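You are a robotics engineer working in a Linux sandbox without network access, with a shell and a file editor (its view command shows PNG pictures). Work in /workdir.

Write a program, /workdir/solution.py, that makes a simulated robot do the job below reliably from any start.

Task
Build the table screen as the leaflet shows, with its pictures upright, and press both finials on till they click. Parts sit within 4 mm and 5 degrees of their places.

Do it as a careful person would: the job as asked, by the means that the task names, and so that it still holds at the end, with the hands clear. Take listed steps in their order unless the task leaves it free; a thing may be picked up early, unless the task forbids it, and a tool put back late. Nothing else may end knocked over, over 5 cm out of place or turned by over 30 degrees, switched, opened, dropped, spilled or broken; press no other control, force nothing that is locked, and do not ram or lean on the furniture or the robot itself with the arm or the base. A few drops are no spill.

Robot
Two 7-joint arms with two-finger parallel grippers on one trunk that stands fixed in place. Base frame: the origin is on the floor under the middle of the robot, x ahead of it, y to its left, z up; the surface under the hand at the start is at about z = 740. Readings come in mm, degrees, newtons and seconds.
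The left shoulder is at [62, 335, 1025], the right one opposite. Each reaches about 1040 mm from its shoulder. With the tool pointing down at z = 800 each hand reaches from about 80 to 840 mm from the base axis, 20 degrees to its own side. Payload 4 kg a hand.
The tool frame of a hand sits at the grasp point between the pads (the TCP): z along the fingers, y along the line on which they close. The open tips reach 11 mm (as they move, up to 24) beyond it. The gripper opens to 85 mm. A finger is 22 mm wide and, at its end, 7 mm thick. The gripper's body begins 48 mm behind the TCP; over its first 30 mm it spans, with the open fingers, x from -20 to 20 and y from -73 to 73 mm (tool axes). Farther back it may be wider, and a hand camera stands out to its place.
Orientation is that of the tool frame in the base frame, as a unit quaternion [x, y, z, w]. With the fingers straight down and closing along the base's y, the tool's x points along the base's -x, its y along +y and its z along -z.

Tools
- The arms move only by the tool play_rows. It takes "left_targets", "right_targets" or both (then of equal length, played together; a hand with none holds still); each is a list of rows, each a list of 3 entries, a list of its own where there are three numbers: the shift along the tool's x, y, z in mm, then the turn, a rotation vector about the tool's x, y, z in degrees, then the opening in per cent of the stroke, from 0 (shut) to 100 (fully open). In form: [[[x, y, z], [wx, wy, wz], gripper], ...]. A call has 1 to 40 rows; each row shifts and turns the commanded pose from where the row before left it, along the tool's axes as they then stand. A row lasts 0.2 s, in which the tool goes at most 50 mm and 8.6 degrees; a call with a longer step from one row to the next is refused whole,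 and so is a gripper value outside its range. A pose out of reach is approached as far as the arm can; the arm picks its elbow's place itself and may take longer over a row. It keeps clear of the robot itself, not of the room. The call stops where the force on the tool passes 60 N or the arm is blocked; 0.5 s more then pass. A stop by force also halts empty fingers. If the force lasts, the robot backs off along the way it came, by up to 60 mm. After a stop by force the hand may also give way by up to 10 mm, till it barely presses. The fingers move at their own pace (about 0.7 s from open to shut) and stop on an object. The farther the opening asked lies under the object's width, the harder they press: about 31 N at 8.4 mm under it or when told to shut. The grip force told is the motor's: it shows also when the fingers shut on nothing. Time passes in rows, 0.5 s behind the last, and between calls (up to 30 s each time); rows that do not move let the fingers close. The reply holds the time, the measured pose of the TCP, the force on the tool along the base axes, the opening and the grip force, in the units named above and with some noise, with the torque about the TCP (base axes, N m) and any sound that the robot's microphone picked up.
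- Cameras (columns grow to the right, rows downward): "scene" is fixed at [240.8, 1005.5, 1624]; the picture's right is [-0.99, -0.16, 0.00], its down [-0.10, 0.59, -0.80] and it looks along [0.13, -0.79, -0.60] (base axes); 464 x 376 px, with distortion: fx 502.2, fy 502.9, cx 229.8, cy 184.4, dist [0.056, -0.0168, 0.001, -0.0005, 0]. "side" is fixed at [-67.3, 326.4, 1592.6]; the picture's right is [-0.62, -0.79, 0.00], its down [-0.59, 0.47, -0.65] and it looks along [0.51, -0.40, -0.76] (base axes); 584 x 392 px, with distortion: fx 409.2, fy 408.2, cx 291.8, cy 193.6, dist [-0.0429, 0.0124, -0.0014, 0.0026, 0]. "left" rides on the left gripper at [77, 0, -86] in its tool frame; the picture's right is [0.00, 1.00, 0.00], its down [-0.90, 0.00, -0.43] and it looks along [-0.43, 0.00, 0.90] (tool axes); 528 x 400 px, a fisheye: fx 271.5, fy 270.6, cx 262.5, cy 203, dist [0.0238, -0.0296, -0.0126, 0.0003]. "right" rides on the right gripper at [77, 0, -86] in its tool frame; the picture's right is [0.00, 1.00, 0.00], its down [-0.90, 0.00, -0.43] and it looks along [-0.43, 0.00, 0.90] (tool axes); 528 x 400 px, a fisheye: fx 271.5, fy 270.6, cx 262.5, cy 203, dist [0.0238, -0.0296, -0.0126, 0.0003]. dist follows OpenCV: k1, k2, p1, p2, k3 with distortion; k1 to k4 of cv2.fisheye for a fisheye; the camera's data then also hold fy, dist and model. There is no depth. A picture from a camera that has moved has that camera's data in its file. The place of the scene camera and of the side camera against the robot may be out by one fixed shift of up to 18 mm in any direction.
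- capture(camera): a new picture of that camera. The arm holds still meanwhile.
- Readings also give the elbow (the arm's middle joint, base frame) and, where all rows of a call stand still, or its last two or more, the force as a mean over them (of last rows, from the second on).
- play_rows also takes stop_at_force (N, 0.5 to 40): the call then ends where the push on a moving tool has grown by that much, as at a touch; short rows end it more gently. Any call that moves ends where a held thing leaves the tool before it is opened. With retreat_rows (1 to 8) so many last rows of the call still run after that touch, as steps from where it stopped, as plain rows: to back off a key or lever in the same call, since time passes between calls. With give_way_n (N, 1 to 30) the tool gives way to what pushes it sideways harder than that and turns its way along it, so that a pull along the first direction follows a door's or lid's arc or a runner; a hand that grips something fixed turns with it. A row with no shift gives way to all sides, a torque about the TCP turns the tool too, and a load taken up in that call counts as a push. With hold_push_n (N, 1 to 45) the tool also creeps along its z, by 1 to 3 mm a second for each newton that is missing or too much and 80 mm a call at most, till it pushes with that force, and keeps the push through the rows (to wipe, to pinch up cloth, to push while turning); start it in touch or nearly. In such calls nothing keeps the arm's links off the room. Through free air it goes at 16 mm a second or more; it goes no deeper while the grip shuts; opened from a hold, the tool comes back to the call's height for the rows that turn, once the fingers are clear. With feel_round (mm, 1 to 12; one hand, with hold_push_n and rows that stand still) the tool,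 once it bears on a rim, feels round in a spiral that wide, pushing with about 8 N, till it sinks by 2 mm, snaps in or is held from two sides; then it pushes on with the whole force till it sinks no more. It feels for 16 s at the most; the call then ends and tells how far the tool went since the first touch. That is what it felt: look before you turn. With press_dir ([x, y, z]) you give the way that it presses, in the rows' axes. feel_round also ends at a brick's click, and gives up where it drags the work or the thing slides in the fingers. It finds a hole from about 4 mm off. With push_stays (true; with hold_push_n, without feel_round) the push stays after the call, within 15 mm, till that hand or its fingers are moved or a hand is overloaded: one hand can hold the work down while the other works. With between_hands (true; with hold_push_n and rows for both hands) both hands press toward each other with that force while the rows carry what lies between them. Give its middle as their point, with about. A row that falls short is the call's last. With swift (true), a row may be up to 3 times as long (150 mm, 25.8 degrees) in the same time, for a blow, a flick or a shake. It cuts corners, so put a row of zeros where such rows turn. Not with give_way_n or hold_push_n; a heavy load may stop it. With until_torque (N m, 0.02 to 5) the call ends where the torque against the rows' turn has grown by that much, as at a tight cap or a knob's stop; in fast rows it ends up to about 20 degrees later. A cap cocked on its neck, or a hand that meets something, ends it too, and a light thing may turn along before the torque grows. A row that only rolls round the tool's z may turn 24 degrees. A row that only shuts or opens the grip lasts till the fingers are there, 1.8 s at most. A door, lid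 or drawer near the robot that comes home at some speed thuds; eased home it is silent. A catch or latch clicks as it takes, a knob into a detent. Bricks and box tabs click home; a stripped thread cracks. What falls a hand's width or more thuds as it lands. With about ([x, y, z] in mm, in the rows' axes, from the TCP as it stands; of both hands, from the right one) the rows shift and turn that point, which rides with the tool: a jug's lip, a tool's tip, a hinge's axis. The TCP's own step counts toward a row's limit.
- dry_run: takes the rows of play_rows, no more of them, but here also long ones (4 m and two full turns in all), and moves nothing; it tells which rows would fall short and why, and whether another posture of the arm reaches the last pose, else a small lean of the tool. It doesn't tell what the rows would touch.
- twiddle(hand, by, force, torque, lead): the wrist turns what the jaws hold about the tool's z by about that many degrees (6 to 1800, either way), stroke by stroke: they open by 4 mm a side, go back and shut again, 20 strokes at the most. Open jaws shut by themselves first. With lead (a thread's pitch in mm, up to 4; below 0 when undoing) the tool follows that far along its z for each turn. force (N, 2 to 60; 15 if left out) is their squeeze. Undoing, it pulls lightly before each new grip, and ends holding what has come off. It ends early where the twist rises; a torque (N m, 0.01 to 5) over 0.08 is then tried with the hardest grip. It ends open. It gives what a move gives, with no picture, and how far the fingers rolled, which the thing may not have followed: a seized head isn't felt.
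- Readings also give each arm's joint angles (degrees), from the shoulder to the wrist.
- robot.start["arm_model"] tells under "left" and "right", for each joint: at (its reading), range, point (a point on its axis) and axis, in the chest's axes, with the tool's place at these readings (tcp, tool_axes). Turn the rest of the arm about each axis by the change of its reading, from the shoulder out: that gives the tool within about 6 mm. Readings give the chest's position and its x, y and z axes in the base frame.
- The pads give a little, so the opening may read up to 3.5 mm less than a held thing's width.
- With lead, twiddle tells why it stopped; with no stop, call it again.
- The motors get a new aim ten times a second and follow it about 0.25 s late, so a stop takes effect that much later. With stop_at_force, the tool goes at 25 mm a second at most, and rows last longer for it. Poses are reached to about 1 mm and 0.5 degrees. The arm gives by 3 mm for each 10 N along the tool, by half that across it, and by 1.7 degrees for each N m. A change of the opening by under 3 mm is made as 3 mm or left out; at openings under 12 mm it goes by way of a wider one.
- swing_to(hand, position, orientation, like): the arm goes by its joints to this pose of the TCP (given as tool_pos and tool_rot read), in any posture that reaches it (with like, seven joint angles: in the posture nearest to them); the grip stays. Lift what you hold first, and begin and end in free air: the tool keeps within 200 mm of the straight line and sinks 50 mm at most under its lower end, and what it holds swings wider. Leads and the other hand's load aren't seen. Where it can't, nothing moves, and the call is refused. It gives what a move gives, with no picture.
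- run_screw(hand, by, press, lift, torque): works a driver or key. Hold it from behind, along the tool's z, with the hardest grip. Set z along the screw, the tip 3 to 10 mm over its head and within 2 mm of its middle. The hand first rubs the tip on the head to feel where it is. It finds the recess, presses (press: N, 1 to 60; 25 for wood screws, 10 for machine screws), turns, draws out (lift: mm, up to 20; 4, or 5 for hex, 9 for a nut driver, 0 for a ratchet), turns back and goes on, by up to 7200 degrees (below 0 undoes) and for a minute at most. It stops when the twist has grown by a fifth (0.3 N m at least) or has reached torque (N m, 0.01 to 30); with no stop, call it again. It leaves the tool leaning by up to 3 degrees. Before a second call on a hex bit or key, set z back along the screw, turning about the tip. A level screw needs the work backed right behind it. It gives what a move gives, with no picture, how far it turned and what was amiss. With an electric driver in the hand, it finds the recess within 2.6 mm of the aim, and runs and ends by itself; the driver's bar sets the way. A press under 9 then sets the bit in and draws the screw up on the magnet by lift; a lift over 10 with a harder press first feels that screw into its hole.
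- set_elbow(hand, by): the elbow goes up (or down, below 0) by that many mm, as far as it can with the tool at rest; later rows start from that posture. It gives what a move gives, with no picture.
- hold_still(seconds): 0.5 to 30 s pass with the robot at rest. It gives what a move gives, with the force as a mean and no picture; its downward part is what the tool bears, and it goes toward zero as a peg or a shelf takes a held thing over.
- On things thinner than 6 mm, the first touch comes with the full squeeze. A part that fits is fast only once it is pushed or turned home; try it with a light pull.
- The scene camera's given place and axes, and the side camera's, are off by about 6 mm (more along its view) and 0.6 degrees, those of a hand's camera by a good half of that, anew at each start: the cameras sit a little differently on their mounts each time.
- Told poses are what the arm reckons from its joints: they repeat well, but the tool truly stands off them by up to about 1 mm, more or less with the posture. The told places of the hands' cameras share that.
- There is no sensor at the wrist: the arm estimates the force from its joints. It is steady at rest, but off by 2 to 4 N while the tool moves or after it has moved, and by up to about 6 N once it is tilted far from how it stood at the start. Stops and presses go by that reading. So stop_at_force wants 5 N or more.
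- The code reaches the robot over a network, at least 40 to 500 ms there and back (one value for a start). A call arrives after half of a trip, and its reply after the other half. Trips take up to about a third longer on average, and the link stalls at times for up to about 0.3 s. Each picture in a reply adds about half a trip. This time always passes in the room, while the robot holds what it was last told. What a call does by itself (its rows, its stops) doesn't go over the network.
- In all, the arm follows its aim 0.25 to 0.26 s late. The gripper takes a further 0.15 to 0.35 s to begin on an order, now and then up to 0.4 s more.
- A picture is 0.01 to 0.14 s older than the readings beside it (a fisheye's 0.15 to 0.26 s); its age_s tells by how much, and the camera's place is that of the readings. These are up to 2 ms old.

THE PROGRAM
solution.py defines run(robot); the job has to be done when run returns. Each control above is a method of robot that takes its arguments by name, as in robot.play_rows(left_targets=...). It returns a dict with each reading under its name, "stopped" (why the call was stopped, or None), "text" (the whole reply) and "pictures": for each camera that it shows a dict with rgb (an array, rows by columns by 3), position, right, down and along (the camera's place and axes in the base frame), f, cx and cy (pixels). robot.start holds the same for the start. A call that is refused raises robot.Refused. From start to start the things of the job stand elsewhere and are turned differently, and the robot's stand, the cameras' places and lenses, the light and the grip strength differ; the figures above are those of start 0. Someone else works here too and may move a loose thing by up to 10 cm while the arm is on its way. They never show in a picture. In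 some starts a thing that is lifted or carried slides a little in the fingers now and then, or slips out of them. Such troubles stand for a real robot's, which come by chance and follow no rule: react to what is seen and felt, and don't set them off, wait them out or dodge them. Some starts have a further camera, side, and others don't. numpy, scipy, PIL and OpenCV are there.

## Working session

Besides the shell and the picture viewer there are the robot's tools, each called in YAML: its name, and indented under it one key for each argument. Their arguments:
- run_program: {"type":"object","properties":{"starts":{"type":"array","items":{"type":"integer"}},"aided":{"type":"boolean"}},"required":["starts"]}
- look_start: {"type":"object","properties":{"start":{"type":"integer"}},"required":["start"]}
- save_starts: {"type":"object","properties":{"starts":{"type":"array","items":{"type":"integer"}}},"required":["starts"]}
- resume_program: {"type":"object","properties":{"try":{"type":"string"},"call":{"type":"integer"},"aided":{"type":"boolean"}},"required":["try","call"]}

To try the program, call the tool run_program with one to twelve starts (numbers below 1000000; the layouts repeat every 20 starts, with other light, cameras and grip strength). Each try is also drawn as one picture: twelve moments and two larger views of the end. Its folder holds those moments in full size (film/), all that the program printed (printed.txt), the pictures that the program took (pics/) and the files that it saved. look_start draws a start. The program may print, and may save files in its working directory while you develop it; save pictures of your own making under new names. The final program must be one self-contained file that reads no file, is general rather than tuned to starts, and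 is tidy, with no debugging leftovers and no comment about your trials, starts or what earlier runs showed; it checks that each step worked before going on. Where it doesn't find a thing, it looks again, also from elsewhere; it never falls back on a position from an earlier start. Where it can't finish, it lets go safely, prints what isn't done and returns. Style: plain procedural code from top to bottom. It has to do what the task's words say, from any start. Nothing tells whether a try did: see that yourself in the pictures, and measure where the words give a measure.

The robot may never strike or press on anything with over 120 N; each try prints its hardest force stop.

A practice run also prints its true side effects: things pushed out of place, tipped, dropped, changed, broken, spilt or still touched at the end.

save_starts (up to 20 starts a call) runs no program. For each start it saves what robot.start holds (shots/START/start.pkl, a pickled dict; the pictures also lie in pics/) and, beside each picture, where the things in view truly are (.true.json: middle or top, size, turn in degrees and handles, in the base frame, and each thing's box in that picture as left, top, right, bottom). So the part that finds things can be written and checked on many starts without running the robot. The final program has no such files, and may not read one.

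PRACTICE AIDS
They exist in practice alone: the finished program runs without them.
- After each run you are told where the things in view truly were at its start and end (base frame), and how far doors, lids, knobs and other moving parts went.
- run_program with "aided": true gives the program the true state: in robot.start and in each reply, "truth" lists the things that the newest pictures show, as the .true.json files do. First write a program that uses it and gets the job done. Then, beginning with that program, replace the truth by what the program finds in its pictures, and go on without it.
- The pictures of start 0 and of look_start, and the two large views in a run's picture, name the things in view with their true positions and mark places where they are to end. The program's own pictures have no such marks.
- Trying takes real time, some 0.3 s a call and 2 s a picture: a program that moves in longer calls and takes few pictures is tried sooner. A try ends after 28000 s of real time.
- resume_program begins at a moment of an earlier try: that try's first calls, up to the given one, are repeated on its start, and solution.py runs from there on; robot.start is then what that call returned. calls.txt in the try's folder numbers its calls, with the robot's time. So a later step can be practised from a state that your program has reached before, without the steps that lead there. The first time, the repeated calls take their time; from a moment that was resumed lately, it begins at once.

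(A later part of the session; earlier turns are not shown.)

```bash
cd /workdir && ls && wc -l src/*.py tools/* && cat src/a_shapes.py
```

```text
__pycache__
pics
runs
shots
solution.py
src
start0
tools
v
   278 src/a_shapes.py
   169 src/b_vision.py
   384 src/c_motion.py
   267 src/d_finding.py
   227 src/e_grasping.py
   432 src/f_building.py
     3 tools/build.sh
    12 tools/calls.py
    83 tools/dbg.py
    14 tools/frame.py
    15 tools/kin0.py
    35 tools/lib0.py
    48 tools/lib1.py
    12 tools/ls.py
    48 tools/m1.py
    23 tools/m2.py
    28 tools/meas.py
    70 tools/mock.py
     3 tools/mockall.sh
    21 tools/mont.py
    13 tools/moved.py
     3 tools/notes.sh
    17 tools/plan.py
    82 tools/rec.py
     9 tools/resume.py
    19 tools/slides.py
    15 tools/stops.py
     7 tools/sum4.py
    19 tools/t1.py
    26 tools/t2.py
     7 tools/t3.py
    43 tools/t4.py
    21 tools/x_survey.py
  2453 total
"""Builds the table screen: base, braces, posts, narrow panel, middle rail, plum panel, top rail, finials.

Everything is found by fitting solid models to the hand cameras' pictures. One hand carries a part while
the other watches it from the side. Lengths are in mm, angles in degrees, poses are 4 x 4 matrices.
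"""
from functools import lru_cache
from itertools import islice, product

import cv2
import numpy as np
from scipy.ndimage import distance_transform_edt
from scipy.spatial import ConvexHull
from scipy.spatial.transform import Rotation

TABLE = 740.0
BOARD = 9.0
HANDS = ("left", "right")
OTHER = {"left": "right", "right": "left"}
SIDE = {"left": 1, "right": -1}
UP = np.array([0.0, 0.0, 1.0])


# ---------------------------------------------------------------- poses

def shift(x=0.0, y=0.0, z=0.0):
    pose = np.eye(4)
    pose[:3, 3] = x, y, z
    return pose


def nudge(step):
    """The pose of a shift (first three numbers) and a rotation vector (last three)."""
    pose = shift(*step[:3])
    pose[:3, :3] = cv2.Rodrigues(np.radians(np.asarray(step[3:], float)))[0]
    return pose


def turn(x=0.0, y=0.0, z=0.0):
    return nudge([0, 0, 0, x, y, z])


def inverse(pose):
    return np.linalg.inv(pose)


def carry(pose, points):
    return points @ pose[:3, :3].T + pose[:3, 3]


def frame(origin, along, towards):
    """The pose whose z runs along a direction and whose y points as nearly as it can towards another."""
    pose, z = shift(*origin), unit(np.asarray(along, float))
    x = unit(np.cross(towards, z))
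    pose[:3, :3] = np.array([x, np.cross(z, x), z]).T
    return pose


def step_between(first, second):
    """Shift and rotation vector from one pose to another, in the first one's axes."""
    change = inverse(first) @ second
    return np.r_[change[:3, 3], Rotation.from_matrix(change[:3, :3]).as_rotvec(degrees=True)]


def gap(first, second):
    """Distance and angle between two poses."""
    step = step_between(first, second)
    return np.linalg.norm(step[:3]), np.linalg.norm(step[3:])


def heading(vector):
    return np.degrees(np.arctan2(vector[1], vector[0]))


def unit(vectors):
    return vectors / (np.linalg.norm(vectors, axis=-1, keepdims=True) + 1e-12)


# ---------------------------------------------------------------- shapes

NOTHING, WOOD, PALE, BRASS, DARK, FELT, ENAMEL, PAPER, ROBOT = range(9)


def solid(corners, stuff):
    """A convex solid with its face planes and its edges."""
    corners = np.array(corners, float)
    hull = ConvexHull(corners)
    edges = set()
    for face, neighbours in enumerate(hull.neighbors):
        for across, neighbour in enumerate(neighbours):
            if hull.equations[face, :3] @ hull.equations[neighbour, :3] < 0.999:
                edges.add(tuple(sorted(np.delete(hull.simplices[face], across))))
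    planes = np.unique(hull.equations.round(5), axis=0)
    return {"corners": corners, "planes": planes, "edges": sorted(edges), "stuff": stuff}


def box(xs, ys, zs, stuff):
    return solid([(x, y, z) for x in xs for y in ys for z in zs], stuff)


def about(middle, half):
    return middle - half, middle + half


def slab(outline, half, stuff):
    return solid([(x, y, z) for x, z in outline for y in (-half, half)], stuff)


def lathed(profile, stuff, x=0.0, sides=16):
    angles = np.arange(sides) * 2 * np.pi / sides
    return solid([(x + r * np.cos(a), r * np.sin(a), z) for r, z in profile for a in angles], stuff)


def shape(solids, spacing=4.0):
    """A union of solids, with points along all their edges."""
    points, tangents = [], []
    for one in solids:
        for first, second in one["edges"]:
            start, run = one["corners"][first], one["corners"][second] - one["corners"][first]
            count = max(1, round(np.linalg.norm(run) / spacing))
            points += [start + run * (i + 0.5) / count for i in range(count)]
            tangents += [unit(run)] * count
    corners = np.vstack([one["corners"] for one in solids])
    middle = (corners.min(0) + corners.max(0)) / 2
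    return {"solids": solids, "points": np.array(points), "tangents": np.array(tangents), "corners": corners,
            "middle": middle, "half": corners.max(0) - middle, "radius": np.linalg.norm(corners - middle, axis=1).max()}


def mirrored(outline):
    return outline + [(-x, z) for x, z in outline]


def panel(height):
    return shape([box((-76, 76), (-3, 3), (0, height), BRASS),
                  box((-71.7, 71.7), (-3.05, 3.05), (0.1, height - 0.1), ENAMEL)])


def board(fittings):
    return shape([box((-120, 120), (-120, 120), (0, BOARD - 0.1), PALE),
                  box((-115, 115), (-115, 115), (1, BOARD), FELT)] + fittings, 10.0)


SIDES = (-1, 1)
SHAPES = {
    "base": shape(
        [box((-65, 65), (-15, 15), (8, 32.8), WOOD)]
        + [box(about(80 * s, 16), (-62, 62), (0, 33), WOOD) for s in SIDES]
        + [box(about(80 * s, 6.3), (-6.3, 6.3), (32, 33.05), DARK) for s in SIDES]
        + [box(about(80 * s, 3.25), about(28.5 * t, 8.3), (32, 33.05), DARK) for s in SIDES for t in SIDES]),
    "brace": shape([
        slab([(-18, 0), (26, 0), (27, 8), (25.5, 13), (12, 20.5), (-18, 20.5)], 5, WOOD),
        slab([(-18, 20), (12.3, 20), (12, 33), (9.5, 37.5), (-2, 44), (-18, 44)], 5, WOOD),
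        slab([(-18, 43), (-2, 43), (-2, 57), (-5, 61), (-15, 63), (-18, 60.5)], 5, WOOD),
        box((-8, 8), (-3, 3), (-13.7, 1), PALE)], 3.0),
    "post": shape([
        box((-10, 3), (-10, 10), (0, 160), WOOD), box((2, 10), (-10, -3.5), (0, 160), WOOD),
        box((2, 10), (3.5, 10), (0, 160), WOOD), box((-6, 6), (-6, 6), (-19.7, 0), PALE),
        lathed([(3, 159), (3, 181.5), (2.2, 182.5)], BRASS, -3, 12)]),
    "narrow panel": panel(40),
    "middle rail": shape([box((-68, 68), (-8, 8), (0.2, 13.8), WOOD), box((-76, 76), (-2.8, 2.8), (0.3, 13.7), PALE)]),
    "plum panel": panel(104),
    "top rail": shape(
        [box((-103, 103), (-11, 11), (0, 12), WOOD), slab(mirrored([(49, 11), (45, 21)]), 5, WOOD),
         slab(mirrored([(29.5, 20.5), (19, 30)]), 5, WOOD), slab(mirrored([(10, 29.5), (1, 36)]), 5, WOOD)]
        + [lathed([(4.2, -0.05), (4.2, 12.05)], DARK, 83 * s, 12) for s in SIDES]),
    "finial": shape([lathed([(9, 0), (9, 12)], BRASS), lathed([(3.5, -0.05), (3.5, 1)], DARK),
                     lathed([(6.3, 12), (8.9, 16.5), (9.1, 19), (7.6, 22), (0.8, 29)], BRASS)], 2.0),
    "post board": board([box((-41, -5), (-108, 108), (5, 25), PALE), box((53, 86), (-70, 70), (5, 30), PALE)]),
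    "panel board": board([box(about(x, 13.5), about(50 * s, 8), (5, 23), PALE) for x in (25, 95) for s in SIDES]),
    "leaflet": shape([slab([(-96.5, 0), (36, 265), (38, 264), (-94.5, 0)], 210, PAPER),
                      slab([(-90, 0), (20, 215), (96.5, 0)], 130, NOTHING)], 12.0),
    "table": shape([box((200, 1150), (-800, 900), (-30, 0), PALE)], 2000.0),
    "wall": shape([box((-300, 1150), (-30, 0), (0, 900), NOTHING)], 2000.0),
    "upper arm": shape([lathed([(60, 0), (80, 330), (80, 440), (45, 480)], ROBOT, sides=8)], 40.0),
    "forearm": shape([lathed([(60, 0), (52, 330)], ROBOT, sides=8)], 25.0),
    "mast": shape([box((-70, 0), (-35, 35), (0, 900), ROBOT)], 40.0),
    "unseen things": shape([box((250, 900), (-700, 700), (0, 240), NOTHING)], 2000.0),
}

# Where the parts belong on the base, in the order of the leaflet, and where they wait on the boards.
SEATS = ([("brace", shift(80 * s, 28.5 * t, 33) @ turn(z=90 * t)) for s in SIDES for t in SIDES]
         + [("post", shift(80 * s, 0, 33) @ turn(z=90 + 90 * s)) for s in SIDES]
         + [("narrow panel", shift(z=33)), ("middle rail", shift(z=73)), ("plum panel", shift(z=87)),
            ("top rail", shift(z=193))] + [("finial", shift(83 * s, 0, 205)) for s in SIDES])
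RACKS = {"post board": [("brace", shift(-23.3, y, 25)) for y in (93, 31, -31, -93)]
         + [("post", shift(69.5, y, 30) @ turn(z=180)) for y in (50, -50)],
         "panel board": [("narrow panel", shift(25, 0, 9) @ turn(z=90)), ("plum panel", shift(95, 0, 9) @ turn(z=90))]}

# How each kind of thing may lie about, and the turns that leave it looking the same.
RESTS = {"brace": [turn(x=90), turn(x=-90)], "post": [turn(y=90) @ turn(z=a) for a in (0, 90, 180, 270)],
         "narrow panel": [turn(x=90)], "plum panel": [turn(x=90)], "middle rail": [turn(), turn(x=90)],
         "top rail": [turn(), turn(x=97)], "finial": [turn(y=89), turn()]}
HALF_TURNS = [turn(), turn(z=180)]
ALIKE = {"base": HALF_TURNS, "narrow panel": HALF_TURNS, "plum panel": HALF_TURNS, "top rail": HALF_TURNS,
         "middle rail": HALF_TURNS + [shift(z=14) @ turn(x=180), shift(z=14) @ turn(y=180)],
         "finial": [turn(z=a) for a in range(0, 360, 15)]}


def tip_reach(width):
    """How far the fingertips stand beyond the TCP at this opening."""
    return np.sqrt(57.15 ** 2 - (width / 2 - 5) ** 2) - 32.6


@lru_cache(maxsize=None)
def hand_shape(width):
    """The gripper at this opening, with its camera and the wrist, in the tool frame. The pads come first."""
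    half, tip = width / 2, tip_reach(width)
    pads = [box((-11, 11), (s * half, s * (half + 6.5)), (tip - 37.5, tip), ROBOT) for s in SIDES]
    backs = [box((-8, 8), (s * (half + 6), s * (half + 13.5)), (tip - 42, tip - 6), ROBOT) for s in SIDES]
    links = [solid([(x * t, y * s, z) for t in SIDES for x, y, z in
                    [(14, half + 0.5, tip - 39), (14, half + 14, tip - 38), (15, half + 32, tip - 46),
                     (19, half + 33, tip - 58), (15, 67, tip - 88), (15, 62, -97), (20, 6, -83)]], ROBOT)
             for s in SIDES]
    body = [box((-20, 20), (-36, 36), (-103, -48), ROBOT), box((-55, -30), (-12, 12), (-123, -83), ROBOT),
            lathed([(38, -101), (38, -200), (48, -290), (48, -355)], ROBOT, sides=12),
            box((30, 80), (-47, 47), (-176, -138), ROBOT)]
    camera = slab([(89, -83), (99, -107), (76, -118), (36, -127), (36, -116), (65, -94)], 14, ROBOT)
    return shape(pads + backs + links + body + [camera], 6.0)


@lru_cache(maxsize=None)
def fingertip_shape(width):
    half, tip = width / 2, tip_reach(width)
    rounded = mirrored([(11, tip - 37), (11, tip - 5), (10.3, tip - 2.5), (8.5, tip - 0.7), (6, tip)])
    return shape([solid([(x, s * y, z) for y in (half, half + 6.5) for x, z in rounded], ROBOT) for s in SIDES], 1.5)


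def thing(kind, pose):
    return {"kind": kind, "shape": SHAPES[kind], "pose": pose}


def middle_of(item):
    return carry(item["pose"], item["shape"]["middle"])


def among(item, items):
    return any(item is one for one in items)


def likest(item, pose):
    """Of the poses in which the item would look as it does, the one nearest to the given pose."""
    return min((item["pose"] @ same for same in ALIKE.get(item["kind"], [turn()])), key=lambda one: gap(one, pose)[1])


def distance_to(item, points, limit=60.0):
    """The least distance of some points from an item, up to a limit; below zero inside, too small if anything."""
    form = item["shape"]
    local = (np.atleast_2d(points) - item["pose"][:3, 3]) @ item["pose"][:3, :3]
    outside = np.max([abs(local[:, i] - form["middle"][i]) - form["half"][i] for i in range(3)], axis=0)
    near = np.flatnonzero(outside < limit)
    for one in form["solids"] if len(near) else []:
        heights = (one["planes"][:, :3] @ local[near].T + one["planes"][:, 3:]).max(0)
        limit = min(limit, np.maximum(heights, outside[near]).min())
    return limit


def distance_between(first, second, limit=60.0):
    for one, other in ((first, second), (second, first)):
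        limit = distance_to(one, carry(other["pose"], other["shape"]["points"]), limit)
    return limit


def cast(origin, rays, items):
    """For each ray: the distance to the first item hit, its stuff there and its number in the list."""
    distance = np.full(len(rays), 1e9)
    stuff, owner = np.full(len(rays), NOTHING), np.full(len(rays), -1)
    for number, item in enumerate(items):
        start, ways = carry(inverse(item["pose"]), origin), rays @ item["pose"][:3, :3]
        towards = item["shape"]["middle"] - start
        near = np.flatnonzero(towards @ towards - (ways @ towards) ** 2 < item["shape"]["radius"] ** 2)
        for one in item["shape"]["solids"] if len(near) else []:
            slope = one["planes"][:, :3] @ ways[near].T + 1e-12
            crossing = -(one["planes"][:, :3] @ start + one["planes"][:, 3])[:, None] / slope
            enter = np.where(slope < 0, crossing, -1e9).max(0)
            leave = np.where(slope > 0, crossing, 1e9).min(0)
            hit = (enter < leave) & (enter > 25) & (enter < distance[near])
            distance[near[hit]], stuff[near[hit]], owner[near[hit]] = enter[hit], one["stuff"], number
    return distance, stuff, owner
```

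```bash
cd /workdir && cat src/b_vision.py
```

```text
# ---------------------------------------------------------------- pictures

# Usual brightness, redness and yellowness of each stuff, in units of how much these vary.
LOOKS = np.array([[0, 0, 0], [-2.2, 4.5, 0], [0, 0, 0], [-0.8, -2.0, 4.0], [-5.5, 1.0, -1.5], [-1.7, 0, -1.8],
                  [-2.2, -3.5, -2.5], [0.3, 0, -1.8], [-4.5, 0, -2.0]])


def make_view(picture, hand, tool, width):
    axes = Rotation.from_matrix(np.array([picture["right"], picture["down"], picture["along"]]).T)
    told = shift(*picture["position"])
    told[:3, :3] = axes.as_matrix()
    rgb = np.asarray(picture["rgb"], np.float32)
    red, green, blue = np.log(cv2.GaussianBlur(rgb, (0, 0), 0.8) + 10).transpose(2, 0, 1)
    looks = np.dstack([(red + green + blue) / 3 / 0.4, (red - green - 0.6 * (green - blue)) / 0.1,
                       (green - blue) / 0.13])
    return {"hand": hand, "told": told, "pose": told, "rgb": rgb, "light": 255 * (rgb / 255) ** 2.2, "looks": looks, "width": width,
            "gripper": {"kind": "hand", "shape": hand_shape(round(width)), "pose": tool},
            "focus": np.array([picture["f"], picture["fy"]]), "centre": np.array([picture["cx"], picture["cy"]]),
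            "lens": np.array(picture["dist"])}


def to_pixels(view, points):
    """Pixels of points given in the camera's own axes."""
    across = np.hypot(points[..., 0], points[..., 1]) + 1e-9
    angle = np.minimum(np.arctan2(across, points[..., 2]), 1.25)
    bent = angle * np.polyval(np.r_[view["lens"][::-1], 1.0], angle ** 2)
    return points[..., :2] * (bent / across)[..., None] * view["focus"] + view["centre"]


def to_rays(view, pixels):
    angles = np.linspace(0, 1.25, 50)
    flat = (pixels - view["centre"]) / view["focus"]
    bent = angles * np.polyval(np.r_[view["lens"][::-1], 1.0], angles ** 2)
    angle = np.interp(np.linalg.norm(flat, axis=1), bent, angles)
    return np.c_[unit(flat) * np.sin(angle)[:, None], np.cos(angle)] @ view["pose"][:3, :3].T


def project(view, points):
    return to_pixels(view, carry(inverse(view["pose"]), points))


def in_picture(view, pixels):
    size = np.array(view["rgb"].shape[1::-1])
    return ((pixels > 4) & (pixels < size - 5)).all(-1) & (
        np.linalg.norm((pixels - view["centre"]) / view["focus"], axis=-1) < 0.93)


def sample(image, pixels):
    pixels = pixels.astype(np.float32)
    return cv2.remap(image, pixels[..., 0], pixels[..., 1], cv2.INTER_CUBIC, borderMode=cv2.BORDER_REPLICATE)


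def outline(view, item, others):
    """The item's edge points that should show in this view, and the change of looks across each."""
    form, eye = item["shape"], view["pose"][:3, 3]
    points = carry(item["pose"], form["points"])
    rays, far = unit(points - eye), np.linalg.norm(points - eye, axis=1)
    sideways = np.cross(rays, form["tangents"] @ item["pose"][:3, :3].T)
    chosen = np.flatnonzero((np.linalg.norm(sideways, axis=1) > 0.25) & in_picture(view, project(view, points)))
    rays, far, sideways = rays[chosen], far[chosen], unit(sideways[chosen])
    items = [item] + [one for one in others + [view["gripper"]] if one is not item and "view" not in item]
    offsets = np.array([-2.0, -0.25, 0.25, 2.0])[:, None, None] / view["focus"][0]
    distance, stuff, owner = (a.reshape(4, -1) for a in cast(eye, unit(rays + offsets * sideways).reshape(-1, 3), items))
    good = ((owner[1:3] == 0) & (abs(distance[1:3] - far) < 4)).any(0) & (distance[1:3] > far - 4).all(0)
    good &= (stuff[0] == stuff[1]) & (stuff[2] == stuff[3]) & ~((stuff == ROBOT) & (owner != 0)).any(0)
    change = LOOKS[stuff[2]] - LOOKS[stuff[1]]
    good &= np.linalg.norm(change, axis=1) > 1
    chosen = chosen[good]
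    return {"points": form["points"][chosen], "sideways": sideways[good] @ item["pose"][:3, :3],
            "change": unit(change[good])}


def find_edges(view, edges, seen_as, reach):
    """Looks across each edge point for the expected change. Gives pixels, normals and which were found."""
    points = carry(seen_as, edges["points"])
    pixels = to_pixels(view, points)
    normals = unit(to_pixels(view, points + 0.2 * edges["sideways"] @ seen_as[:3, :3].T) - pixels)
    tangents = normals[:, ::-1] * [1, -1]
    steps = np.arange(-reach - 4, reach + 4.01, 0.5)
    lines = pixels[:, None] + steps[None, :, None] * normals[:, None]
    looks, rgb = (sum(sample(image, lines + side * tangents[:, None]) for side in (-1, 0, 1)) / 3
                  for image in (view["looks"], view["light"]))
    level = np.einsum("nsc,nc->ns", looks, edges["change"])
    rise = level[:, 10:-6] - level[:, 6:-10]
    best = (np.minimum(rise, 2.5 + 0.15 * rise) * (1 - 0.35 * (steps[8:-8] / (reach + 1)) ** 2)).argmax(1)
    rows = np.arange(len(best))
    found = rise[rows, best] > 0.55
    best = best + 8
    contrast = unit(rgb[rows, best + 4] - rgb[rows, best - 4])
    level = np.einsum("nsc,nc->ns", rgb, contrast)
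    window = best[:, None] + np.arange(-4, 5)
    slope = level[rows[:, None], window + 2] - level[rows[:, None], window - 2]
    peak = slope[:, 1:-1].argmax(1) + 1
    before, top, after = (slope[rows, peak + k] for k in (-1, 0, 1))
    fraction = np.clip(0.5 * (after - before) / np.maximum(2 * top - before - after, 1e-3), -0.5, 0.5)
    offset = steps[best] + 0.5 * (peak - 4 + fraction)
    return pixels + offset[:, None] * normals, normals, found, offset


def adjust(pairs, seen_as, spread, reaches, start=None):
    """Finds the numbers for which the edges of all (view, outline) pairs meet those in the pictures.

    seen_as(numbers) gives each pair's pose in its camera; spread tells how far each number may be from zero.
    Also gives, for each pair, how many edge points are met and how many there are."""
    numbers = np.zeros(len(spread)) if start is None else start.copy()
    used = [i for i, (_, edges) in enumerate(pairs) if len(edges["points"])]
    for reach in reaches:
        poses = np.array(seen_as(numbers))
        slopes = np.array([np.array(seen_as(numbers + 1e-3 * e)) - poses for e in np.eye(len(spread))]) / 1e-3
        matrix, errors = [np.zeros((0, len(spread)))], [np.zeros(0)]
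        for i in used:
            view, edges = pairs[i]
            _, normals, found, offset = find_edges(view, edges, poses[i], reach)
            points = carry(poses[i], edges["points"])
            pixels = to_pixels(view, points)
            pull = np.stack([((to_pixels(view, points + 0.01 * e) - pixels) * normals).sum(1) / 0.01
                             for e in np.eye(3)], axis=1)
            lever = pull[:, :, None] * np.c_[edges["points"], np.ones(len(points))][:, None, :]
            matrix.append((lever.reshape(-1, 12) @ slopes[:, i, :3].reshape(-1, 12).T)[found])
            errors.append(offset[found])
        matrix, errors = np.vstack(matrix), np.concatenate(errors)
        change = np.zeros(len(spread))
        for scale in np.maximum(reach * np.array([0.8, 0.5, 0.3, 0.25]), 0.5):
            weights = 1 / (1 + ((errors - matrix @ change) / scale) ** 2) / max(1.0, scale) ** 2
            change = np.linalg.solve((matrix.T * weights) @ matrix + np.diag(1 / spread ** 2),
                                     (matrix.T * weights) @ errors - numbers / spread ** 2)
        numbers = numbers + change
    poses, tally = seen_as(numbers), np.zeros((len(pairs), 2))
    for i in used:
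        _, _, found, offset = find_edges(*pairs[i], poses[i], 2)
        tally[i] = (found * np.clip(2 - abs(offset) / 0.7, 0, 1)).sum(), len(found)
    return numbers, tally


def fit(views, items, others, freedoms, rounds=((9, 6, 4), (3, 2, 2))):
    """Moves items and cameras till the items' edges meet the pictures; gives the share met for each item.

    A freedom is (members, pivot, spread): the members move together about the pivot's axes, or each about
    its own if there is none. An item with a view of its own is looked for in that view alone."""
    members = views + items
    first = [member["pose"] for member in members]
    moves = [[k for k, freedom in enumerate(freedoms) if among(member, freedom[0])] for member in members]
    pivots = [None if pivot is None else (pivot, inverse(pivot)) for _, pivot, _ in freedoms]
    spread = np.maximum(np.concatenate([freedom[2] for freedom in freedoms]), 1e-3)
    links = [(v, len(views) + i) for v, view in enumerate(views) for i, item in enumerate(items)
             if item.get("view", view) is view]

    def poses_for(numbers):
        steps, poses = [nudge(step) for step in numbers.reshape(-1, 6)], []
        for pose, chosen in zip(first, moves):
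            for k in chosen:
                pose = pose @ steps[k] if pivots[k] is None else pivots[k][0] @ steps[k] @ pivots[k][1] @ pose
            poses.append(pose)
        return np.array(poses)

    def seen_as(numbers):
        poses = poses_for(numbers)
        return inverse(poses[[v for v, _ in links]]) @ poses[[i for _, i in links]]

    numbers, present = None, [item for item in items if "view" not in item]
    present += [other for other in others if not among(other, items)]
    for reaches in rounds:
        pairs = [(members[v], outline(members[v], members[i], present)) for v, i in links]
        numbers, tally = adjust(pairs, seen_as, spread, reaches, numbers)
        for member, pose in zip(members, poses_for(numbers)):
            member["pose"] = pose
    owners = np.array([i for _, i in links]) - len(views)
    return [tally[owners == i, 0].sum() / (tally[owners == i, 1].sum() + 8) for i in range(len(items))]
```

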